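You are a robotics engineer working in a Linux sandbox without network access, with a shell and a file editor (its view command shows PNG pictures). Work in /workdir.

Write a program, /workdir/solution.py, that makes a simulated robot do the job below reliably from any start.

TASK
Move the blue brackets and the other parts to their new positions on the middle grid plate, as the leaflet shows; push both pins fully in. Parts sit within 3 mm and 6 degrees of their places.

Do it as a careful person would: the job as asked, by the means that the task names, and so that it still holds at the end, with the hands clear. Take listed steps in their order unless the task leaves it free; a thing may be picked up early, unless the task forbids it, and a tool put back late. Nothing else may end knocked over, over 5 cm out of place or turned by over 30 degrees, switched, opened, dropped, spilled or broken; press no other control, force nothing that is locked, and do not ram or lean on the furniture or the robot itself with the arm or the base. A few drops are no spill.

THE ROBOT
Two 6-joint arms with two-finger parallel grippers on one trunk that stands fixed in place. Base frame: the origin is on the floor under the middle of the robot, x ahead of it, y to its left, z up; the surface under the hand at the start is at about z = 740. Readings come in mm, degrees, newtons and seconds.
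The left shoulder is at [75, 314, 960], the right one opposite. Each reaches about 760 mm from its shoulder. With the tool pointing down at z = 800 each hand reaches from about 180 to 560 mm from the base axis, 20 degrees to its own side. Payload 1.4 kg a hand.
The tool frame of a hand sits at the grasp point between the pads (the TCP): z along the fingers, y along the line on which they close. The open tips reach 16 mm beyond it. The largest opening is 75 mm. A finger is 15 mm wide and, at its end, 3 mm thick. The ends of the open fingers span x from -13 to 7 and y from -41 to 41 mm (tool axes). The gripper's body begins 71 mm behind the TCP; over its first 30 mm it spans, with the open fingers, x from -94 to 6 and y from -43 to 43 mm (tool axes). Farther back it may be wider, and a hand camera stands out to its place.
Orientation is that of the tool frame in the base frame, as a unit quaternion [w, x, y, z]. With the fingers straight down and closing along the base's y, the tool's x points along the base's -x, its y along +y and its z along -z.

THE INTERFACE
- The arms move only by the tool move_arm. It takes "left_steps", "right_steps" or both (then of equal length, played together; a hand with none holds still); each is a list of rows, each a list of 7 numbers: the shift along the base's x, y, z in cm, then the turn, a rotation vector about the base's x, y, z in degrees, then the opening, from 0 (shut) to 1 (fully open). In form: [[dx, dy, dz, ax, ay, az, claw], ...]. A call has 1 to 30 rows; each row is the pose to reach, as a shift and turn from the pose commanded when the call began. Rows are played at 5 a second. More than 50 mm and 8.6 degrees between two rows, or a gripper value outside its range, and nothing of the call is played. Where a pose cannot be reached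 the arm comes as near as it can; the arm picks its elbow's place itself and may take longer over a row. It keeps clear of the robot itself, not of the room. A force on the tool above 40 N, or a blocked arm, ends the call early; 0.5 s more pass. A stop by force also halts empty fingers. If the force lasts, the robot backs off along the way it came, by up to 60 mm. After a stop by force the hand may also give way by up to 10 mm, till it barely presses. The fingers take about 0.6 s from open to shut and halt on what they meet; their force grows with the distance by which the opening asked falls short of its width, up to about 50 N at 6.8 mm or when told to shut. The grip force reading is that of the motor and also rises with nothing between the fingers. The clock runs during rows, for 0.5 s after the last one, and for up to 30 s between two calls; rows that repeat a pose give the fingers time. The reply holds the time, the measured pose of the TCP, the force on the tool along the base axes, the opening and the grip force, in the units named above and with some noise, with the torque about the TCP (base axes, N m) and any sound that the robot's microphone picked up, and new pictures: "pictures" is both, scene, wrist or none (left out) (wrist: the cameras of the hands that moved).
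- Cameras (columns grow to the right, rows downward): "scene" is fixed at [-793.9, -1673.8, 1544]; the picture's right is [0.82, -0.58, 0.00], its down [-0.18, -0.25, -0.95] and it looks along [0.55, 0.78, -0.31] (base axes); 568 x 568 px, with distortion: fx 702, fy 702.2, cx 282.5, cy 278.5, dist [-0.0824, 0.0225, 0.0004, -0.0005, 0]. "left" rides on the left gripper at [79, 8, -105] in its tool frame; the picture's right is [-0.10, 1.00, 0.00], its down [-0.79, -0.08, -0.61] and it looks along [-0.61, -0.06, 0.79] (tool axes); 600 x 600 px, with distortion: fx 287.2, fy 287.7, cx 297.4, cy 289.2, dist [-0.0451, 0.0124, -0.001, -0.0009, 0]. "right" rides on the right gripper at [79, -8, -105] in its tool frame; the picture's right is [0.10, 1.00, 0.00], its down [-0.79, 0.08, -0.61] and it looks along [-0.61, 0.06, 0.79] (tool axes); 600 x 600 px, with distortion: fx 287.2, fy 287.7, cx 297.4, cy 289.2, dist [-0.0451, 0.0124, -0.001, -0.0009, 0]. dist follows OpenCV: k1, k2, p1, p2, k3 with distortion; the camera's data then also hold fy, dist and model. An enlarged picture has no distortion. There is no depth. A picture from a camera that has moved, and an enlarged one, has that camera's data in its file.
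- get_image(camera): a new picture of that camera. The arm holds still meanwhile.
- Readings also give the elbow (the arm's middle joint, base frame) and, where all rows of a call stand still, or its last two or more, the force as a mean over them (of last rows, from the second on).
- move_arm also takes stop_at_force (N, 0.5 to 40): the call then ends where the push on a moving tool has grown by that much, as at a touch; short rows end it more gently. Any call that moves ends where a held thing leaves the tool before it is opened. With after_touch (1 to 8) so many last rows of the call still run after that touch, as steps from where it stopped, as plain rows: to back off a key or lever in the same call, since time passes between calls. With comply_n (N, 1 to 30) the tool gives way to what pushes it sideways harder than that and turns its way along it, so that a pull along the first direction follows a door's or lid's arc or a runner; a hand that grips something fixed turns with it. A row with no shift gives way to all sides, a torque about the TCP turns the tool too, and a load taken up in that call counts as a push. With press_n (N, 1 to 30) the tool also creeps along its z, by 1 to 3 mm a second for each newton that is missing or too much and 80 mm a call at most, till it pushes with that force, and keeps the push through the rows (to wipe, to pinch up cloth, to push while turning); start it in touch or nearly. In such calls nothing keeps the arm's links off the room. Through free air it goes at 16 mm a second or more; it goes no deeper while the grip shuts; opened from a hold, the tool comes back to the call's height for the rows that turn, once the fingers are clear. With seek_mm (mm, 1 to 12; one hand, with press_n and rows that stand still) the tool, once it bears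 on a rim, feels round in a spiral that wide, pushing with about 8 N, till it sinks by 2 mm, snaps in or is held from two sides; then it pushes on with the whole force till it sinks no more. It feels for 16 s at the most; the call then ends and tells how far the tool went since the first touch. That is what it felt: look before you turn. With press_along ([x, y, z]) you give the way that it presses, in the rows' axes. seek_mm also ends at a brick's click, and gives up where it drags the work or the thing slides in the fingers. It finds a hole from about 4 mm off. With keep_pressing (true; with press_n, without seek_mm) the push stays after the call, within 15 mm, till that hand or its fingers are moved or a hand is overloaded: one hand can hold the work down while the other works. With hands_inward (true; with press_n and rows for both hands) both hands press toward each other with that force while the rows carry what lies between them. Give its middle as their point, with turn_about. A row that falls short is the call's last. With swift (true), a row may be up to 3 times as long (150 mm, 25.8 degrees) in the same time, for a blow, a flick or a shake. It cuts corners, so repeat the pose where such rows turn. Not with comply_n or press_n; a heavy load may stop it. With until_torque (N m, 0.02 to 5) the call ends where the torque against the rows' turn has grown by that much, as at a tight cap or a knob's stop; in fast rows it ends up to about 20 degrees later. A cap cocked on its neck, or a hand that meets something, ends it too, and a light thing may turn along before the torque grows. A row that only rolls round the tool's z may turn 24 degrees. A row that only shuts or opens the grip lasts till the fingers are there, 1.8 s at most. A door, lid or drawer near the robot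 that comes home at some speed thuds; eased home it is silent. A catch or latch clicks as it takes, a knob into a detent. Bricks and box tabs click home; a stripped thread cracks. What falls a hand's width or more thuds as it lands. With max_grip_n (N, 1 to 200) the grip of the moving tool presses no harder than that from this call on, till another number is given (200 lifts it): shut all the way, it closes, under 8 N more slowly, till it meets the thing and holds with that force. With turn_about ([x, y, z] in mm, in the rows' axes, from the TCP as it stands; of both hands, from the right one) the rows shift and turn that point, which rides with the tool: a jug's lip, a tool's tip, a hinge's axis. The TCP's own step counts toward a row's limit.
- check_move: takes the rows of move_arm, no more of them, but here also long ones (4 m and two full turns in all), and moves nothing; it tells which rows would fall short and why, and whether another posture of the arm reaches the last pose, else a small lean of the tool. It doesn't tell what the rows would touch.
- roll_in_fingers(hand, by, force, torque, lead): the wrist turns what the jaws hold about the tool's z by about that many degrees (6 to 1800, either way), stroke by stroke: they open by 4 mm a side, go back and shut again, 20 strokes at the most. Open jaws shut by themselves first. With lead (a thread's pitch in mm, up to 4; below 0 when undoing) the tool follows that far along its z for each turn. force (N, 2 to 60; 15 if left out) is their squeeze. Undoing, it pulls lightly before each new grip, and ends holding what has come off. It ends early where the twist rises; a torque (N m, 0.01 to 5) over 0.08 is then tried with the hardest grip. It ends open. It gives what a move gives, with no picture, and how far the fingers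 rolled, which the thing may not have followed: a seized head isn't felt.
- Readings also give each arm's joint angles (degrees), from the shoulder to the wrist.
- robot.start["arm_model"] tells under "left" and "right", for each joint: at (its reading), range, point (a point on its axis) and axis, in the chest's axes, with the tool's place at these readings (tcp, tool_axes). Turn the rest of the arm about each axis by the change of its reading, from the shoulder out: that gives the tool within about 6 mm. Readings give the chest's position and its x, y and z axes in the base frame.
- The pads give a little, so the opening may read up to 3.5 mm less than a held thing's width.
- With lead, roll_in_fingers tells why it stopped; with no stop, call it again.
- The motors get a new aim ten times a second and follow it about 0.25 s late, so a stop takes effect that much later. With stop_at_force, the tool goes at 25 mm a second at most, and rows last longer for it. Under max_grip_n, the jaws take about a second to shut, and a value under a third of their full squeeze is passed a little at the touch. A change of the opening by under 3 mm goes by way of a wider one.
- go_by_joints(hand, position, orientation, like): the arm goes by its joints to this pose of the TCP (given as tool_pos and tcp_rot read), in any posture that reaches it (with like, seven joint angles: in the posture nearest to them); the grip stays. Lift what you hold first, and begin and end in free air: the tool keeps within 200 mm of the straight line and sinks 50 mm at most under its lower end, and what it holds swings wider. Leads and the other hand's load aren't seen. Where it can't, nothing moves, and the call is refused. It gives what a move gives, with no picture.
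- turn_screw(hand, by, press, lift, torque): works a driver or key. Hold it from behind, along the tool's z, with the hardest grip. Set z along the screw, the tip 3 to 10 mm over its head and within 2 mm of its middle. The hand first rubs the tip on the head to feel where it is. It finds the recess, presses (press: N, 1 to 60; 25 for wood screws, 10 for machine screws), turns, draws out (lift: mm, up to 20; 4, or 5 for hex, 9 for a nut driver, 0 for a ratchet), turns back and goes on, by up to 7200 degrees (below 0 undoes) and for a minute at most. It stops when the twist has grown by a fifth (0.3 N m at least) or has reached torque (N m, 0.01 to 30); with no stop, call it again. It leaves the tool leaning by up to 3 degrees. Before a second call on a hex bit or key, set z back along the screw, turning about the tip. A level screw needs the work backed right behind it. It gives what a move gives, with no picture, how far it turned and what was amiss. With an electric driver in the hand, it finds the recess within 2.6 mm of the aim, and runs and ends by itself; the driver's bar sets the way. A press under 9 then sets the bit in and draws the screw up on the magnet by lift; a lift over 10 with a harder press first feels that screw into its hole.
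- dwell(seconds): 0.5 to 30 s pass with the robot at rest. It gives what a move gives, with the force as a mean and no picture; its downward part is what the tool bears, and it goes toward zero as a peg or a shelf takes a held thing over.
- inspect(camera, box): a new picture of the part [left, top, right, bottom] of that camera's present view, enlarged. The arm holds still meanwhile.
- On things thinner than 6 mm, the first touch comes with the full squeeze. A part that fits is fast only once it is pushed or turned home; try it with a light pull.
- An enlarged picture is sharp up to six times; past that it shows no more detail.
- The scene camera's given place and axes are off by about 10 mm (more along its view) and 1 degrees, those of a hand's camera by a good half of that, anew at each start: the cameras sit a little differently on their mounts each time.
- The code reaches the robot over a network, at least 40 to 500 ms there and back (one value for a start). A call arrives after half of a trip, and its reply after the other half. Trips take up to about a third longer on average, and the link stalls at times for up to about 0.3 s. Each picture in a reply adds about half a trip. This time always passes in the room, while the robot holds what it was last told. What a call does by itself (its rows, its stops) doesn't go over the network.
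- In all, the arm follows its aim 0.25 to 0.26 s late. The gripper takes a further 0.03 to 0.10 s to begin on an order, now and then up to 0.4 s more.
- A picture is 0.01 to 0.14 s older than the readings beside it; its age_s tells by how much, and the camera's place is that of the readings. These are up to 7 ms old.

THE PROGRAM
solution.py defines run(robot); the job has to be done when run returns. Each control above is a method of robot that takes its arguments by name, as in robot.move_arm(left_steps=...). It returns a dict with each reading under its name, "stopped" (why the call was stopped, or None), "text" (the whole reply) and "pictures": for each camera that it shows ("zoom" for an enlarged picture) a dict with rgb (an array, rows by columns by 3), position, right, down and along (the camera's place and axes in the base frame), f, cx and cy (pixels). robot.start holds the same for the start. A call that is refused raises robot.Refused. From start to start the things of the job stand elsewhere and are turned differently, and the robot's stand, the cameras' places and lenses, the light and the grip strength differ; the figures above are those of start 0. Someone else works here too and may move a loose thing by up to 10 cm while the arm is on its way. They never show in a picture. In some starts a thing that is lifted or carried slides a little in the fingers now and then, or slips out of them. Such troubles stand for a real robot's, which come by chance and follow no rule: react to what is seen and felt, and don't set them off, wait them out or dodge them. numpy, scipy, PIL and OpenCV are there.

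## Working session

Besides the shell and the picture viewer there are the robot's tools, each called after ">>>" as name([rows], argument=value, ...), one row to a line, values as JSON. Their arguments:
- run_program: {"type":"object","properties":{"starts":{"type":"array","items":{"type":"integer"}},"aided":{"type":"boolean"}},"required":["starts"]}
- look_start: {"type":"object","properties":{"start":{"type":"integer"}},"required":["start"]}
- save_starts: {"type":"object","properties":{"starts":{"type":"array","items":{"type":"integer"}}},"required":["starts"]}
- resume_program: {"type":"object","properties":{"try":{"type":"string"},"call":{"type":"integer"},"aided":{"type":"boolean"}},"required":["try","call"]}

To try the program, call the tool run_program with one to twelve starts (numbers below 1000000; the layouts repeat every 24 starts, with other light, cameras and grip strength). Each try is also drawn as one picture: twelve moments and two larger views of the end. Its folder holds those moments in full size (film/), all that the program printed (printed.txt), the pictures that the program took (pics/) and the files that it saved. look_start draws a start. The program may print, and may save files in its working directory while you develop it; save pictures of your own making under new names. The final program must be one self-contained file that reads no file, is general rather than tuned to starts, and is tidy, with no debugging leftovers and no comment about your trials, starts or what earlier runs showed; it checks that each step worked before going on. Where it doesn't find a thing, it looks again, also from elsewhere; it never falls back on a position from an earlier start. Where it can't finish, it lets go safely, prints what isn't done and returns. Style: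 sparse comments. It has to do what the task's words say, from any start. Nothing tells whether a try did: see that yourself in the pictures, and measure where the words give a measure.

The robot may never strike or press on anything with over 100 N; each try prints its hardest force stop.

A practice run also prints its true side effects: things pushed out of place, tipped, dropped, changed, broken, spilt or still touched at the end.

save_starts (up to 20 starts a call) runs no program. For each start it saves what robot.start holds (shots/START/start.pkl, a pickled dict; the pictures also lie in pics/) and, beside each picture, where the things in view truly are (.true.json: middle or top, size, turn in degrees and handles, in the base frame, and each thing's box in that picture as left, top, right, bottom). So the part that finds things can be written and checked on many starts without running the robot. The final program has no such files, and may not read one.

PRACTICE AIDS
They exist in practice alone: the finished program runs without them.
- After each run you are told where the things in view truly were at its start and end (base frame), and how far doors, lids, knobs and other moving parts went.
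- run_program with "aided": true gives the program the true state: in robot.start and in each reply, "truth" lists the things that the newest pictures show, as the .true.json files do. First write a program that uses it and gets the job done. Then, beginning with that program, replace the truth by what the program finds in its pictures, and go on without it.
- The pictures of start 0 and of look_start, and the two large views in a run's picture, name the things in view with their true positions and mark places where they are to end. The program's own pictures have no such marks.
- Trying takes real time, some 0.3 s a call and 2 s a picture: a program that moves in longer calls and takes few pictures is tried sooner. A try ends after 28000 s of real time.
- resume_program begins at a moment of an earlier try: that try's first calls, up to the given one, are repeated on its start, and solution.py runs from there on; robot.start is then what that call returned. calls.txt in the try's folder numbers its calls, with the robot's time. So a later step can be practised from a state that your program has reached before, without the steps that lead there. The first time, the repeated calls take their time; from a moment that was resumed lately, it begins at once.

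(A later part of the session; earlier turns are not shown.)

```bash
cd /workdir; cat src/f_arm.py src/g_hand.py
```

```text
# ---------------------------------------------------------------- the arms

class Chain:
    """Kinematics of one arm: a turret, three pitch joints and a two-axis wrist."""

    def __init__(self, start, hand):
        model = start["arm_model"][hand]
        chest = pose(start["chest position"])
        chest[:3, :3] = Rotation.from_matrix(np.array(start["chest axes"]).T).as_matrix()
        self.at, self.range = np.array(model["at"])[JOINTS], np.array(model["range"])[JOINTS]
        self.points = P = apply(chest, np.array(model["point"])[JOINTS])
        self.axes = unit(np.array(model["axis"])[JOINTS] @ chest[:3, :3].T)
        tool = pose(model["tcp"])
        tool[:3, :3] = Rotation.from_matrix(np.array(model["tool_axes"]).T).as_matrix()
        self.tool = chest @ tool
        wrist = P[5] + self.axes[5] * ((P[4] - P[5]) @ self.axes[5])
        self.wrist = apply(inv(self.tool), wrist)
        self.shoulder = np.array([norm(P[1, :2] - P[0, :2]), P[1, 2]])
        self.links = norm(np.diff([P[1], P[2], P[3], wrist], axis=0))
        out = unit(P[1] - P[0]) * (1, 1, 0)
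        side = np.cross(UP, out)
        self.sense = np.sign((self.axes * [UP, side, side, side, out, self.tool[:3, 2]]).sum(1))
        self.zero = np.zeros(6)
        self.zero = self.at - self.solve(self.tool)

    def forward(self, q):
        """The tool's pose, and the joints' points and axes."""
        T, points, axes = np.eye(4), [], []
        for point, axis, angle in zip(self.points, self.axes, q - self.at):
            points.append(apply(T, point))
            axes.append(T[:3, :3] @ axis)
            T = T @ pose(point, axis * angle) @ pose(-point)
        return T @ self.tool, np.array(points), np.array(axes)

    def solve(self, T, bend=0.0):
        """Joint angles with the elbow up; the tool is drawn in till the elbow has that bend."""
        wrist, x, z = apply(T, self.wrist), T[:3, 0], T[:3, 2]
        dx, dy = wrist[:2] - self.points[0, :2]
        out = np.array([dx, dy, 0]) / np.hypot(dx, dy)
        side = np.array([-out[1], out[0], 0])
        hang = np.arctan2(z @ out, -z[2])
        upper, fore, last = self.links
        r = np.hypot(dx, dy) - last * np.sin(hang) - self.shoulder[0]
        h = wrist[2] + last * np.cos(hang) - self.shoulder[1]
        span = upper ** 2 + fore ** 2 + 2 * upper * fore * np.cos(np.radians(bend))
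        r = min(r, np.sqrt(max(span - h * h, 0)))
        elbow = np.arccos(np.clip((r * r + h * h - upper ** 2 - fore ** 2) / (2 * upper * fore), -1, 1))
        pitch = np.arctan2(r, h) - np.arctan2(fore * np.sin(elbow), upper + fore * np.cos(elbow))
        axis = out * np.cos(hang) + UP * np.sin(hang)
        return self.zero + self.sense * np.degrees([
            np.arctan2(dy, dx), pitch, elbow, np.pi - hang - pitch - elbow,
            np.arcsin(np.clip(z @ side, -1, 1)), np.arctan2(axis @ T[:3, 1], -axis @ x)])

    def slack(self, q):
        """Degrees to spare before a joint nears its limit or the elbow is nearly straight."""
        to_limit = np.minimum(q - self.range[:, 0], self.range[:, 1] - q).min()
        return min(to_limit - 4, (q[2] - self.zero[2] - LEAST_BEND) / 2)

    def within(self, q, margin):
        return np.clip(q, self.range[:, 0] + margin, self.range[:, 1] - margin)


class Arm:
    """One arm, with a Kalman filter on how its true pose differs from its readings.

    The state holds joint offsets, sag under gravity, shifts of the base and of the tool,
    and a passing error per joint. Backlash is followed from the way each joint last turned.
    """
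    SIGMA = np.r_[2, 1.5, 1.5, 2, 2, 2, [0.8] * 6, 11, 11, 5, 1.5, 1.5, 1.5, 0.4, 0.4, 0.4]
    PASSING = np.array([0.08, 0.08, 0.12, 0.25, 0.2, 0.15])
    BACKLASH = np.array([0.115, 0.04, 0, 0, 0.04, 0.03])

    def __init__(self, robot, hand):
        self.robot, self.hand, self.chain = robot, hand, Chain(robot.start, hand)
        self.state, self.cov = np.zeros(27), np.diag(np.r_[self.SIGMA, self.PASSING] ** 2)
        self.lash, self.lag, self.q = np.zeros(6), np.zeros(6), self.chain.at
        self.take(robot.start)
        self.side = 1 if hand == "left" else -1
        self.home = pose((270, 440 * self.side, 980)) @ tool_turn(0, 0)
        self.aim, self.opening = self.read, WIDEST
        self.mount = inv(self.read) @ View(robot.start["pictures"][hand]).read
        self.mount_cov = spread([3, 3, 7, 0.4, 0.4, 0.4], self.mount)
        self.held = self.held_width = self.grip = self.grip_cov = self.white = None

    def take(self, reply):
        self.read = pose(reply[self.hand + "_tool_pos"])
        self.read[:3, :3] = Rotation.from_quat(np.roll(reply[self.hand + "_tcp_rot"], -1)).as_matrix()
        self.width = reply[self.hand + "_gripper_width"]
        self.force = np.array(reply[self.hand + "_contact_force"])  #dev
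        q = self.chain.solve(self.read)
        turned, self.q = q - self.q, q
        self.lash = np.clip(self.lash - turned, -self.BACKLASH, self.BACKLASH)
        kept = np.exp(-0.1 - norm(turned) / 25)
        fade = np.r_[np.ones(21), np.full(6, kept)]
        self.state *= fade
        self.cov = self.cov * np.outer(fade, fade) + np.diag(np.r_[np.zeros(21), self.PASSING ** 2 * (1 - kept ** 2)])

    def effect(self, q):
        """How the state shifts and turns the tool at these joint angles."""
        T, points, axes = self.chain.forward(q)
        J = np.vstack([np.radians(np.cross(axes, T[:3, 3] - points)).T, axes.T])
        lever = (axes * np.cross(UP, apply(T, (-40, 0, -90)) - points)).sum(1) / 400
        return np.hstack([J, J * lever, np.eye(6)[:, :3], np.kron(np.eye(2), T[:3, :3]), J])

    def error(self, q, lash=0.0):
        H = self.effect(q)
        return H @ self.state + H[:, :6] @ (lash + np.zeros(6))

    @property
    def T(self):
        return nudge(self.read, self.error(self.q, self.lash))

    @property
    def doubt(self):
        H = self.effect(self.q)
        return H @ self.cov @ H.T

    def learn(self, true, cov):
        """Takes in a tool pose that was fitted with self.doubt as its prior."""
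        H, doubt = self.effect(self.q), self.doubt
        gain = self.cov @ H.T @ np.linalg.inv(doubt)
        for _ in range(2):
            self.state += gain @ gap(true, self.T)
        self.cov -= gain @ (doubt - cov) @ gain.T

    def reading_for(self, T, rounds=2):
        read = T
        for _ in range(rounds):
            read = nudge(T, -self.error(self.chain.solve(read, LEAST_BEND / 2)))
        return read

    def play(self, aims, opening=None, picture=False, **options):
        """Plays commanded poses as rows; returns the reply of the last call."""
        self.opening = self.opening if opening is None else float(np.clip(opening, 0, WIDEST))
        for first in range(0, len(aims), 30):
            part = aims[first:first + 30]
            rows = [[*map(float, gap(aim, self.aim) * (0.1, 0.1, 0.1, 1, 1, 1)), self.opening / WIDEST] for aim in part]
            shown = "wrist" if picture and first + 30 >= len(aims) else "none"
            reply = self.robot.move_arm(**{self.hand + "_steps": rows}, pictures=shown, **options)
            self.take(reply)
            self.aim = part[-1]
            if reply["stopped"] or "out of reach" in reply["text"]:
                self.aim = self.read
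                break
        return reply

    def line(self, goal, step=8.0):
        d = gap(goal, self.aim)
        n = int(np.ceil(max(norm(d[:3]) / step, norm(d[3:]) / 4, 1)))
        return [nudge(self.aim, d * k / n) for k in range(1, n + 1)]

    def shift(self, d, step=8.0, **options):
        goal = nudge(self.aim, np.array(d, float))
        goal = self.chain.forward(self.chain.within(self.chain.solve(goal, LEAST_BEND - 7), 1))[0]
        return self.play(self.line(goal, step) + [goal], **options)

    def correct(self, T, pressing=(0, 0, 0), **options):
        """Moves the true tool to T, allowing for its mean lag, except for what comes of pressing that way."""
        lag, way = gap(self.aim, self.read), np.r_[pressing, 0, 0, 0]
        self.lag = np.clip(self.lag + 0.5 * (lag - self.lag - way * (way @ (lag - self.lag))), -MOST_LAG, MOST_LAG)
        return self.shift(gap(T, self.T) + self.lag - lag, **options)

    def unbend(self):
        """Goes by the joints to a higher pose well within their limits."""
        q = self.chain.within(self.chain.solve(nudge(self.read, 70 * UP), LEAST_BEND + 10), 12)
        T = self.chain.forward(q)[0]
        turn = np.roll(Rotation.from_matrix(T[:3, :3]).as_quat(), 1)
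        self.take(self.robot.go_by_joints(hand=self.hand, position=T[:3, 3].tolist(), orientation=turn.tolist(),
                                          like=np.insert(q, 2, 0).tolist()))
        self.aim = T

    def snap(self):
        return View(self.robot.get_image(camera=self.hand)["pictures"][self.hand])


# ---------------------------------------------------------------- the gripper (tool axes)

FINGER = np.array([(16, -8.2, 3.2), (-8.3, -29, 7.4), (-34, -53, 18.1), (-47, -77, 25), (-56, -97, 30)])
FINGER_FRONT = 5.0
CAMERA_BOX = (73, 99), (-21, 21), (-134, -106)
WRIST_BOX = (-75, -13), (-30, 30), (-230, -130)


def tool_turn(yaw, lean, tilt=0.0):
    """The tool pointing down, leaning toward yaw with its camera behind."""
    return pose(turn=(0, 0, yaw)) @ pose(turn=(tilt, 0, 0)) @ pose(turn=(0, 180 - lean, 0))


def finger_section(z, width, side):
    back, thick = (np.interp(-z, -FINGER[:, 0], FINGER[:, k]) for k in (1, 2))
    return back, side * width / 2, side * (width / 2 + thick)


def finger_edges(width):
    return [Wire(np.array([(5, 18.1, -34), (5, 7.4, -8.3), (5, 3.2, 16), (5, -0.5, 16), (-8.1, 0, 16), (-43.6, 0, -34)])
                 * (1, side, 1) + (0, side * width / 2, 0)) for side in (-1, 1)]


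@lru_cache(None)
def hand_model(width, whole=False):
    """The fingers and the body that the hand's camera sees; if whole, the camera and the wrist too."""
    def section(z, side):
        back, inner, outer = finger_section(z, width, side)
        return box((back, FINGER_FRONT), (inner, outer), [z])

    pieces = [np.vstack([section(a, side), section(b, side)]) for side in (-1, 1) for a, b in ((16, -8.3), (-8.3, -56))]
    pieces.append(box((-97, 9), (-max(46, width / 2 + 33), max(46, width / 2 + 33)), (-130, -51)))
    if whole:
        pieces += [box(*CAMERA_BOX), box((9, 73), (-21, 21), (-150, -115)), box(*WRIST_BOX)]
    return [Solid(points, drawn=False) for points in pieces]


@lru_cache(None)
def hand_points(width):
    """Points on the fingers, the body and the camera, for clearance checks."""
    points = [box(np.linspace(-97, 7, 7), np.linspace(-1, 1, 7) * max(44, width / 2 + 31), (-55, -87)),
              *(box(*(np.linspace(*ends, 3) for ends in size)) for size in (CAMERA_BOX, WRIST_BOX))]
    for z, side in itertools.product((16, 11, 5, -2, -9, -17, -25, -34, -47), (-1, 1)):
        back, inner, outer = finger_section(z, width, side)
        points.append(box(np.linspace(back, FINGER_FRONT, int((FINGER_FRONT - back) / 9) + 2), (inner, outer), [z]))
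    return np.vstack(points)


# ---------------------------------------------------------------- grasps

Grasp = namedtuple("Grasp", "cost width opening taking holding")
Grasp.__doc__ = "The tool's pose on a part as it takes it, and once the part lies flat on the pads."
FLIPS = [(0, 0, 0), (0, 0, 180), (180, 0, 0), (0, 180, 0)]
ACROSS = {"x": pose(turn=(0, 0, 90)), "y": pose(), "z": pose(turn=(90, 0, 0))}


class Kind:
    """A sort of part: its shape, the grasps that it allows and how it goes into its seat.

    sides: how low the fingertips go on it, and where its flanks end
    lead, mates: how far it goes into its seat, and the points that meet the seat
    pinches: (axis, width, spots) by which to take it when it lies askew
    shifts, tilts, most_lean: the range of its upright grasps
    turns: the turns after which it looks the same
    tinted: how many of its solids have its colour
    feed: the heights through which it is fed to its seat
    down, play, snug: how far it may be above and beside its seat when let go, and off it afterwards
    flats: (turn, height of its outline) for each way in which it lies on a level surface
    """

    def __init__(self, model, width, sides, lead, mates, pinches, shifts=(0,), tilts=(0,), most_lean=50,
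                 turns=FLIPS[:2], tinted=1, feed=(6, -2, -7, -12), down=0.9, play=2.5, snug=2.0, flats=()):
        self.model, self.width, self.sides, self.pinches = model, width, sides, pinches
        self.feed, self.down, self.play, self.snug, self.flats = feed, down, play, snug, flats
        self.lead, self.mates = lead, np.array(mates, float)
        self.grasps = []
        for lean, shift, tilt in itertools.product(range(-35, most_lean + 1, 5), shifts, tilts):
            cost = ((lean - 8) / 28) ** 2 + ((shift - shifts[0]) / 28) ** 2 + abs(tilt) / 4 + 2 * (tilt != 0)
            self.grasps.append(Grasp(cost, width, min(width + 18, WIDEST),
                                     self.upright(lean, shift, tilt), self.upright(lean, shift, 0)))
        self.grasps.sort(key=lambda grasp: grasp.cost)
        solids = [piece for piece in model if isinstance(piece, Solid)]
        self.corners = np.vstack([solid.points for solid in solids])
        self.body = Solid(np.round(np.vstack([solid.points for solid in solids[:tinted]]))).points
        self.points = np.vstack([np.linspace(a, b, int(norm(b - a) / 9) + 2) for solid in solids
                                 for a, b in solid.ends if norm(b - a) > 2.2])
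        self.points = np.unique(np.round(self.points / 2) * 2, axis=0)
        self.centre = (self.corners.min(0) + self.corners.max(0)) / 2
        self.radius = norm(self.corners - self.centre).max()
        self.turns = [pose(self.centre, turn) @ pose(-self.centre) for turn in turns]

    def upright(self, lean, shift, tilt):
        G = tool_turn(0, lean, tilt)
        G[:3, 3] = (shift, 0, 0) - apply(G, PAD)
        G[2, 3] += self.sides[0] - apply(G, box((-8.2, 5), (-self.width / 2, self.width / 2), [16]))[:, 2].min()
        G[:3, 3] -= G[:3, 1] * (G[:3, 1] @ (G[:3, 3] - (shift, 0, np.mean(self.sides))))
        return G

    def way_out(self, seat):
        return -seat[:3, 0] if self is PIN else UP

    def apart(self, A, B):
        """How far the part's farthest point is from its place in B, taking equal poses as one."""
        return min(norm(apply(A @ turn, self.corners) - apply(B, self.corners)).max() for turn in self.turns)

    def meets(self, G, opening):
        hand, part = Thing("hand", hand_model(opening), G), Thing("part", self.model, inv(G))
        return hand.depth(self.points, 2).min() < -1 or part.depth(hand_points(opening), 2).min() < 1

    def bearing(self, G, width):
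        """The lesser of the areas in mm² by which the two pads bear on the part."""
        pads = [box(range(-7, 5, 2), [side * (width / 2 - 1)], range(15, -6, -2)) for side in (-1, 1)]
        return min(4 * (Thing("part", self.model, inv(G)).depth(pad, 1) < 0).sum() for pad in pads)

    @cached_property
    def all_grasps(self):
        grasps = list(self.grasps)
        for axis, width, spots in self.pinches:
            for spot, angle, flip, shallow in itertools.product(spots, range(0, 360, 15), (0, 180), (0, 3)):
                at = pose(spot) @ ACROSS[axis] @ pose(turn=(0, angle, 0)) @ pose(turn=(0, 0, flip))
                G = at @ pose(-PAD - shallow * UP)
                area = self.bearing(G, width)
                if area < 18 or self.meets(G, width + 3):
                    continue
                base = 1.8 + (60 / area) ** 2 + norm(spot - self.centre) / 30
                for margin, tilts in ((7, (0, 16)), (14, (0, 16)), (26, (31, 45))):
                    opening = min(width + margin, WIDEST)
                    if not self.meets(G, opening):
                        for tilt in np.union1d(tilts, np.negative(tilts)):
                            taking = at @ pose(turn=(tilt, 0, 0)) @ inv(at) @ G
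                            if tilt == 0 or self.bearing(taking, width * np.cos(np.radians(tilt))) >= 18:
                                cost = base + 4 * (opening < width + 8) + abs(tilt) / 8 + 5 * (abs(tilt) > 20)
                                grasps.append(Grasp(cost, width, opening, taking, G))
        return sorted(grasps, key=lambda grasp: grasp.cost)


TILTS = (0, -7, 7, -11, 11, -14, 14, -17, 17)
PEGS = [(-25, 0, -10), (25, 0, -10)]
BY_PEG = [("x", 8, [(25, 0, -6)]), ("y", 8, [(25, 0, -6)])]
RISER = Kind(riser_model(), 28, (5, 20), 10, PEGS,
             [("y", 28, [*box((0, 22), [0], (7, 13)), (33, 0, 10)]),
              ("z", 20, [*box((0, 11), (-6, 6), [10]), *box([0], (-12, 12), [10])]), *BY_PEG], (0, -12, 12), TILTS)
BRACKET = Kind(bracket_model(), 28, (7, 30), 10, PEGS,
               [("y", 28, [(0, 0, 12), (0, 0, 20), (0, 0, 29), (26, 0, 4.5)]), ("z", 9, box([29], (-11, 11), [4.5])),
                ("z", 37, box([0], (-9, 9), [18.5])), ("x", 29, box([0], (-9, 9), [22])),
                ("x", 70, box([0], (-6, 6), [4.5])), ("y", 7, [(0, 10.5, 31)]), *BY_PEG], tinted=3)
PILLAR = Kind(pillar_model(), 20, (3.5, 18), 10, [(0, 0, -10)],
              [("y", 20, box([0], [0], (3, 9, 15))), ("y", 8, [(0, 0, -6)]), ("y", 6, [(0, 0, 24)])],
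              turns=[(0, 0, a) for a in range(0, 360, 15)])
LINK = Kind(link_model(), 12, (9, 26), 28, [(-75, 0, 0), (75, 0, 0)],
            [("y", 12, box((0, 40, 70), [0], (9, 17))), ("z", 26, box((0, 25, 45, 70), (-1.5, 1.5), [13]))],
            (0, -12, 12, -24, 24, -34, 34), most_lean=45, turns=FLIPS, feed=(23, 14, 7, 2.5, 2.5, 2.5, 2.5),
            down=4, play=1.6, snug=2.8, flats=[((90, 0, 0), 11.5), ((0, 0, 0), 25.5)])
STRIP = Kind(strip_model(), 50, (-6, 6), 9, [(-50, 0, 0), (50, 0, 0)],
             [("y", 50, box((0, 25, 48), [0], (3, 6.5))), ("z", 6, [*box((0, 35), (-15, 15), [3]), (52, 0, 3)])],
             (0, -15, 15, -30, 30, -45, 45), turns=FLIPS, flats=[((0, 0, 0), 5.5)])
PIN = Kind(pin_model(), 16, (-5, 5), 38, [(38, 0, 0)],
           [("y", 16, [(-8, 0, 0)]), ("y", 8, box((12, 22), [0], [0]))], (-12.5,),
           turns=[(a, 0, 0) for a in range(0, 360, 10)], tinted=2, feed=(34, 26, 17, 8, 0, -7), down=4, snug=1.5,
           flats=[((0, 7, 0), 7)])
```

```bash
cd /workdir; cat src/h_plan.py src/i_find.py
```

```text
# ---------------------------------------------------------------- planning

class Trouble(Exception):
    """A step didn't work; the part is looked for and the step is tried again."""


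class Stuck(Exception):
    """The job cannot go on."""


class Part(Thing):
    """A part of the job. seated says that it sits in holes, so that its pose is exact."""

    def __init__(self, name, kind, colour):
        super().__init__(name, kind.model, None)
        self.kind, self.colour, self.seated, self.fell = kind, colour, False, False

    def put(self, T, seated=False):
        self.T, self.seated, self.fell, self.grow = T, seated, False, 0.0 if seated else 1.0


def clearance(points, obstacles, margins=0.0):
    """The least distance of the points from the table and the obstacles, beyond their margins."""
    lo, hi, depths = points.min(0), points.max(0), [points[:, 2] - TABLE]
    for thing in (TRUNK, *obstacles):
        if norm(thing.T[:3, 3] - thing.T[:3, 3].clip(lo, hi)) < thing.radius + 15:
            depths.append(thing.depth(points))
    return (np.min(depths, 0) - margins).min()


def approach(tool):
    """The steepest way to and from this tool pose that stays between the pads."""
    return unit(UP - tool[2, 1] * tool[:3, 1] - 0.8 * abs(tool[2, 1]) * tool[:3, 2])


def stance_cost(arm, tool, opening, away, obstacles, ease):
    """How awkward it is to work at this tool pose and to leave it by the shift away; ease narrows the margins."""
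    points = hand_points(opening)
    there = apply(tool, points)
    if there[:, 2].min() < TABLE - ease or arm.chain.slack(arm.chain.solve(tool)) < -8:
        return np.inf
    room = ease + clearance(there, obstacles, np.where(points[:, 2] > -3, -1, 2))
    if room < 1:
        return np.inf
    read = arm.reading_for(tool, 1)
    slack = ease + min(arm.chain.slack(arm.chain.solve(T)) for T in (read, nudge(read, away)))
    if slack < 0 or ease + clearance(np.vstack([there + 0.4 * away, there + away]), obstacles) < 0.5:
        return np.inf
    return 3 * np.exp(-slack / 4) + 3 * np.exp(-(room - 1) / 1.5) + tool[2, 1] ** 2


def best_stance(arm, kind, T, grasp, obstacles, seat, ease):
    """The cheapest of the part's equal poses for this grasp, with its cost; seat if it is put there."""
    G = grasp.holding if seat else grasp.taking
    options = [(T @ turn, T @ turn @ G) for turn in kind.turns]
    options = sorted((pair for pair in options if pair[1][2, 2] < -0.2),
                     key=lambda pair: pair[1][2, 1] ** 2 - min(arm.chain.slack(arm.chain.solve(pair[1])), 25) / 50)
    best = np.inf, None
    for option, tool in options[:4]:
        away = (kind.lead + 10) * kind.way_out(T) if seat else 24 * approach(tool)
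        cost = stance_cost(arm, tool, grasp.opening, away, obstacles, ease)
        if cost >= best[0]:
            continue
        if seat:
            free = clearance(apply(tool, hand_points(grasp.width)), obstacles) > 1.5 - ease
        else:
            free = not any(kind.meets(inv(option) @ nudge(tool, k * away), grasp.opening) for k in (0, 0.5))
        best = (cost, option) if free else best
    return best


def hands_apart(first, second, rel):
    """Whether two hands with these openings keep clear, the second being at rel from the first."""
    return all(Thing("hand", hand_model(a, True), T).depth(hand_points(b), 5).min() > 4
               for a, b, T in ((first, second, inv(rel)), (second, first, rel)))


@lru_cache(None)
def offering_poses(arm):
    """Tool poses between the arms at which this arm has room to spare in all joints."""
    turns = itertools.product(range(0, 360, 20), range(-30, 91, 15), range(-75, 76, 15))
    poses = [pose(MEETING) @ tool_turn(*turn) for turn in turns]
    return np.array([T for T in poses if arm.chain.slack(arm.chain.solve(T)) > 12])


Meeting = namedtuple("Meeting", "taker grasp tool")


class Planner:
    """Chooses hands and grasps for a move, by way of a parking place or a hand-over if need be."""

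    def __init__(self, arms, kind, goal, stations, obstacles, failed):
        self.arms, self.kind, self.obstacles, self.failed = arms, kind, obstacles, failed
        self.stations, self.known, self.targets = stations, {}, [(0.0, goal)]
        if kind is PIN:
            # A pin may be let go short of home, as it is pushed in afterwards.
            self.targets.append((1.0, nudge(goal, 12 * kind.way_out(goal))))

    def stance(self, arm, T, grasp, seat, ease=0.0):
        key = arm.hand, T.tobytes(), (grasp.holding if seat else grasp.taking).tobytes(), grasp.opening, seat, ease
            self.known[key] = best_stance(arm, self.kind, T, grasp, self.obstacles, seat, ease)

    def lifting(self, arm, T, grasp, ease=0.0):
        """The cost and the pose of a pick; grasps like those that have failed cost more."""
        cost, at = self.stance(arm, T, grasp, False, ease)
        if at is not None:
            cost += 1.5 * sum(hand is arm and norm(gap(old.taking, grasp.taking)) < 20 for hand, old in self.failed)
        return cost + grasp.cost, at

    def first_step(self, T):
        """The arm, the grasp and the pose by which to pick the part up, or None."""
        return (self.take(T, self.kind.grasps, PARKING + 1.5, 0)[1] or self.take(T, self.kind.grasps, 13, 1)[1]
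                or self.take(T, self.kind.all_grasps, 28, 2)[1])

    def any_grasp(self, T):
        """The easiest way to lift the part, wherever it can be taken from there."""
        best = np.inf, None
        for grasp, arm in itertools.product(self.kind.all_grasps, self.arms):
            if grasp.cost < best[0]:
                cost, at = self.lifting(arm, T, grasp, EASE)
                best = (cost, (arm, grasp, at)) if cost < best[0] else best
        return best[1]

    def take(self, T, grasps, limit, detours):
        best = limit, None
        for grasp, arm in itertools.product(grasps, self.arms):
            if grasp.cost < best[0]:
                cost, at = self.lifting(arm, T, grasp)
                if cost < best[0]:
                    rest, step = self.onward(arm, grasp, best[0] - cost, detours)
                    if step is not None:
                        best = cost + rest, (arm, grasp, at)
        return best

    def cheaper(self, best, rest, arm, seat, grasp, ease):
        """The cost and the pose of putting the part in that seat, if that beats best."""
        if rest >= best[0]:
            return best
        cost, at = self.stance(arm, seat, grasp, True, ease)
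        return (rest + cost, at) if rest + cost < best[0] else best

    def onward(self, arm, grasp, limit, detours, ease=0.0):
        """The cost and the next step with the part in hand: a pose to put it at, a meeting, or None."""
        sight = unit(apply(grasp.holding, arm.mount[:3, 3]) - self.kind.centre)
        edge_on = self.kind is STRIP and abs(sight[2]) < 0.33 - ease / 30
        best = limit, None
        for rest, target in () if edge_on else self.targets:
            best = self.cheaper(best, rest, arm, target, grasp, ease)
        for rest, station in self.parking if detours > 0 and PARKING < best[0] else ():
            best = self.cheaper(best, rest, arm, station, grasp, ease)
        for rest, taker, second in self.receiving if detours > 1 and HANDOVER < best[0] else ():
            if rest < best[0] - 1 and taker is not arm:
                tool = self.meet(arm, grasp, taker, second)
                if tool is not None:
                    return rest, Meeting(taker, second, tool)
        return best

    @cached_property
    def parking(self):
        routes = [(self.take(station, self.kind.grasps, 6, 0), station) for station in self.stations]
        return sorted(((PARKING + cost, station) for (cost, step), station in routes if step), key=lambda r: r[0])

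    @cached_property
    def receiving(self):
        """Grasps in which a hand can take the part over and get it to its goal, cheapest first."""
        options = []
        for grasp, arm in itertools.product(self.kind.all_grasps, self.arms):
            if grasp.cost < 3 and np.allclose(grasp.taking, grasp.holding) and sum(arm is o[1] for o in options) < 120:
                rest, step = self.onward(arm, grasp, 7, 1)
                if step is not None:
                    options += [(HANDOVER + grasp.cost + rest, arm, grasp._replace(holding=turn @ grasp.holding))
                                for turn in self.kind.turns[::len(self.kind.turns) // 12 or 1]]
        return sorted(options, key=lambda option: option[0])

    def meet(self, giver, first, taker, second):
        """Where the giver holds the part out so that the taker can come at it, or None."""
        rel = inv(first.holding) @ second.holding
        if rel[2, 2] > 0.5 or not all(
                hands_apart(first.width, second.opening, rel @ pose(-back * UP))
                and hands_apart(first.opening, second.width, pose(back * UP) @ rel) for back in (0, 15)):
            return None
        A = offering_poses(giver)
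        B = A @ rel
        wrists = [T[:, :3, :3] @ arm.chain.wrist + T[:, :3, 3] for arm, T in ((giver, A), (taker, B))]
        apart = (wrists[0] - wrists[1])[:, 1] * giver.side
        for k in np.argsort(-apart + 120 * np.maximum(A[:, 2, 2], B[:, 2, 2])):
            if apart[k] > 150 and B[k, 2, 2] < 0.1 and all(
                    arm.chain.slack(arm.chain.solve(T @ pose(-back * UP))) > 9
                    and clearance(apply(T, hand_points(WIDEST)), self.obstacles) > 12
                    for arm, T, back in ((taker, B[k], 0), (taker, B[k], 80), (giver, A[k], 60))):
                return A[k]
        return None


def joint_path(chain, knots):
    """Poses along straight runs in joint space that start and end gently."""
    poses = []
    for a, b in zip(knots, knots[1:]):
        probe = [chain.forward(a + (b - a) * t)[0] for t in np.linspace(0, 1, 7)]
        steps = np.array([gap(B, A) for A, B in zip(probe, probe[1:])])
        size = 6 * max(norm(steps[:, :3]).max() / 42, norm(steps[:, 3:]).max() / 7.5)
        if size > 0.02:
            t = np.linspace(0, np.pi, int(np.ceil(size * np.pi / 2)) + 2)[1:]
            poses += [chain.forward(a + (b - a) * s)[0] for s in (1 - np.cos(t)) / 2]
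    return poses


def plan_travel(arm, goal, obstacles):
    """Commanded poses that take the tool to goal, over the obstacles."""
    chain, first, last = arm.chain, arm.aim, arm.reading_for(goal)
    if chain.slack(chain.solve(last)) < -6:
        raise Trouble(f"the {arm.hand} hand can't reach there")
    points = hand_points(round(arm.width if arm.held else arm.opening))
    if arm.held:
        points = np.vstack([points, apply(arm.grip, arm.held.kind.points)])

    def joints(T, z=None):
        q = chain.solve(T) if z is None else chain.solve(nudge(T, UP * max(z - T[2, 3], 0)), LEAST_BEND + 6)
        return chain.within(q, 1 if z is None else 5)

    def room(T):
        return clearance(apply(nudge(T, arm.error(chain.solve(T))), points), obstacles)

    ends = [(T[:3, 3], room(T)) for T in (first, last)]
    tried = []
    for level in (None, *np.arange(20, 181, 25) + min(first[2, 3], last[2, 3])):
        via = [] if level is None else [joints(first, level), joints(last, level)]
        poses = joint_path(chain, [joints(first), *via, joints(last)]) or [last]
        spare = min(room(T) - min(14, *(r - 1.5 + 0.2 * norm(T[:3, 3] - p) for p, r in ends)) for T in poses)
        if spare >= 0:
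            return poses
        tried.append((spare, poses))
    spare, poses = max(tried, key=lambda result: result[0])
    if spare < -12:
        raise Trouble(f"there is no free way for the {arm.hand} hand")
    return poses


# ---------------------------------------------------------------- finding things by colour and silhouette

PLAIN = ("plain", "grey", "black")
TABLE_TINT = np.array([1.17, 1.0, 0.756])
Rim = namedtuple("Rim", "normals offsets free")
Rim.__doc__ = "Planes through a lens that touch a patch of colour; free where nothing hides its edge."


def widen(mask, pixels):
    size = 2 * int(pixels) + 1
    return cv2.dilate(np.uint8(mask), cv2.getStructuringElement(cv2.MORPH_ELLIPSE, (size, size))) > 0


def silhouette(view, things):
    mask = np.zeros(view.rgb.shape[:2], np.uint8)
    for P in (apply(thing.T, solid.points) for thing in things for solid in thing.solids):
        if ((P - view.eye) @ view.T[:3, 2]).min() > 5:
            cv2.fillConvexPoly(mask, cv2.convexHull(np.int32(np.round(view.project(P)))), 1)
    return mask > 0


def table_colour(view, things):
    """The colour of the bare table, against which all others are told."""
    P = box(np.arange(300, 700, 12), np.arange(-520, 521, 12), [TABLE])
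    uv = view.project(P)
    uv = uv[view.inside(uv) & ((P - view.eye) @ view.T[:3, 2] > 0)]
    colours = view.sample(uv[None])[0][~silhouette(view, things)[tuple(uv.astype(int).T[::-1])]]
    warmth = (colours[:, 0] + 3) / (colours[:, 2] + 3)
    return np.median(colours[warmth > 0.85 * np.percentile(warmth, 80)], axis=0)


def coloured(view, colour):
    r, g, b = np.moveaxis(view.smooth / view.white * TABLE_TINT, -1, 0)
    blue = (b - g > 0.2) & (b > 1.5 * g)
    plain = (b > 0.76 * r) & ~blue
    return {"blue": blue, "red": r - 1.17 * g > 0.25, "yellow": 0.756 * g - b > 0.08,
            "plain": plain, "grey": plain & (g > 0.55), "black": plain & (g < 0.55)}[colour]


def patches(mask, least, glue=False):
    """The patches of at least that many pixels that are connected by mask or glue, largest first."""
    count, labels = cv2.connectedComponents(np.uint8(mask | glue))
    sizes = np.bincount(labels[mask], minlength=count)
    return [mask & (labels == k) for k in np.argsort(-sizes)[:12] if sizes[k] >= least]


def rim_of(view, patch, hidden):
    uv = cv2.convexHull(cv2.findNonZero(np.uint8(patch)))[:, 0]
    rays = view.rays(uv)
    axis = unit(rays.mean(0))
    u = unit(np.cross(axis, view.T[:3, 1]))
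    out = arc(1) @ np.array([u, np.cross(axis, u)])
    reach = rays @ out.T / (rays @ axis)[:, None]
    normals = unit(out - (reach.max(0) + 0.5 / view.f[0])[:, None] * axis)
    free = ~widen(hidden, 3)[uv[:, 1], uv[:, 0]] & view.inside(uv)
    return Rim(normals, normals @ view.eye, free[reach.argmax(0)])


def misfit(rims, corners, R, at=None, slack=2.0):
    """How badly the corners, turned by each R, fill the rims, at their best places or at given ones."""
    N, offsets, free = (np.concatenate(rows) for rows in zip(*rims, Rim([-0.15 * UP], [-0.15 * (TABLE + 14)], [True])))
    want = offsets - (np.float32(N @ R) @ np.float32(corners.T)).max(2)
    weight, places = np.tile(0.02 + free, (len(R), 1)), at
    for _ in range(4 if at is None else 1):
        if at is None:
            A = N.T * weight[:, None]
            places = np.linalg.solve(A @ N, A @ want[..., None])[..., 0]
        miss = (want - places @ N.T) / slack
        counts = free | (miss > 0)
        weight = (counts + 0.002) / (1 + miss ** 2)
    return np.log1p((miss * counts) ** 2).mean(1), places


def as_poses(R, places):
    T = np.tile(np.eye(4), (len(R), 1, 1))
    T[:, :3, :3], T[:, :3, 3] = R, places
    return T


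def guesses(rims, kind, count):
    """Distinct poses of a part that best fill the rims, each with its misfit."""
    rng = np.random.default_rng(0)
    R = Rotation.from_quat(rng.standard_normal((2500, 4))).as_matrix()
    same = np.array(kind.turns)[:, :3, :3]
    for jitter in (9, 5, 2.5, 1.2, 0):
        cost, places = misfit(rims, kind.body, R)
        best = []
        for k in np.argsort(cost)[:600]:
            if len(best) < (count if jitter == 0 else 2 * count + 8) and (
                    not best or np.einsum("nij,sij->ns", R[best], R[k] @ same).max() < 2.8):
                best.append(k)
        if jitter:
            turns = jitter * rng.standard_normal((30, 3)) * (np.arange(30) > 0)[:, None]
            R = (Rotation.from_rotvec(turns, degrees=True).as_matrix()[:, None] @ R[best]).reshape(-1, 3, 3)
    return list(zip(cost[best], as_poses(R[best], places[best])))


def edge_evidence(views, hidden, P):
    """For eight level directions, how well edges that run that way fall on the points P in the views."""
    evidence, seen_by = np.zeros((8, *P.shape[:2]), np.float32), 1
    for view, blind in zip(views, hidden):
        uv = view.project(P)
        u, v = np.moveaxis((uv + 0.5).astype(int).clip(0, min(blind.shape) - 1), -1, 0)
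        seen, pixel = view.inside(uv) & ~blind[v, u], norm(P - view.eye) / view.f[0]
        steps = np.stack([view.project(P + e) - uv for e in np.eye(3)[:2]], -1)
        for k, way in enumerate(arc(1, 16)[:8]):
            run = steps @ way
            bins = np.round(np.arctan2(run[..., 0], -run[..., 1]) * 8 / np.pi).astype(int) % 8
            evidence[k] += seen * (1 / (1 + (view.edge_distance[bins, v, u] * pixel / 2.5) ** 2) - 0.3)
        seen_by = seen_by + seen
    return evidence / np.float32(seen_by)


def lying_flat(views, hidden, kind, plate):
    """Scored poses at which a part that lies flat on the plate has its outline on edges."""
    corners, options, rim = apply(plate.T, plate.solids[0].points), [], int(kind.radius / 2) + 1
    xs, ys, _ = (np.arange(a - 2 * rim, b + 2 * rim, 2.0) for a, b in zip(corners.min(0), corners.max(0)))
    for turn, height in kind.flats:
        evidence = edge_evidence(views, hidden, box(xs, ys, [plate.T[2, 3] + height]).reshape(len(xs), len(ys), 3))
        for yaw in np.arange(0, 360 if kind is PIN else 180, 200 / kind.radius):
            T = pose(turn=(0, 0, yaw)) @ pose(turn=turn) @ pose(-kind.centre)
            T[2, 3] += plate.T[2, 3] - apply(T, kind.corners)[:, 2].min()
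            P, N, _ = map(np.vstack, zip(*(piece.outline(apply(inv(T), 1e4 * UP), 5) for piece in kind.model)))
            N, cells = N @ T[:3, :3].T, np.round(apply(T, P)[:, :2] / 2).astype(int) + rim
            bins = np.round(np.arctan2(N[:, 0], -N[:, 1]) * 8 / np.pi).astype(int) % 8
            score = np.mean([evidence[k, i:i + len(xs) - 2 * rim, j:j + len(ys) - 2 * rim]
                             for k, (i, j) in zip(bins, cells)], 0)
            for i, j in np.argwhere((score > 0.08) & (score == cv2.dilate(score, np.ones((15, 15))))):
                options.append((score[i, j], nudge(T, (xs[i + rim], ys[j + rim], 0))))
    return options


def moved_pivot(cov, shift):
    """A pose's covariance about a pivot that lies that much farther on."""
    A = np.eye(6)
    A[:3, 3:] = np.radians(np.cross(np.eye(3), shift)).T
    return A @ cov @ A.T


def refine(view, thing, cov, others, step=3):
    """Fits a thing whose pose has that covariance; returns its new pose and covariance, and the fit."""
    pivot = apply(thing.T, thing.solids[0].centre)
    both = cov + moved_pivot(view.cov, pivot - view.eye)
    fit = Fit(view, [thing], [view.hand, *others], pivot, both, step)
    gain = cov @ np.linalg.inv(both)
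    move = nudge(pose(pivot), gain @ fit.nudge) @ pose(-pivot)
    return move @ thing.T, cov - gain @ (both - fit.cov) @ gain.T, fit


def refine_in(views, thing, cov, others, step=3):
    """Fits a thing in several views; returns its pose, and the points that lie on edges and in sight."""
    for widened in (cov, cov / 4):
        fits, left = [], widened
        for view in views:
            T, narrowed, fit = refine(view, thing, left, others, step)
            fits.append(fit)
            if fit.support > 0.3:
                thing, left = thing.at(T), 1.5 * narrowed
    return thing.T, sum(fit.support * fit.count for fit in fits), max(sum(fit.count for fit in fits), 1)
```

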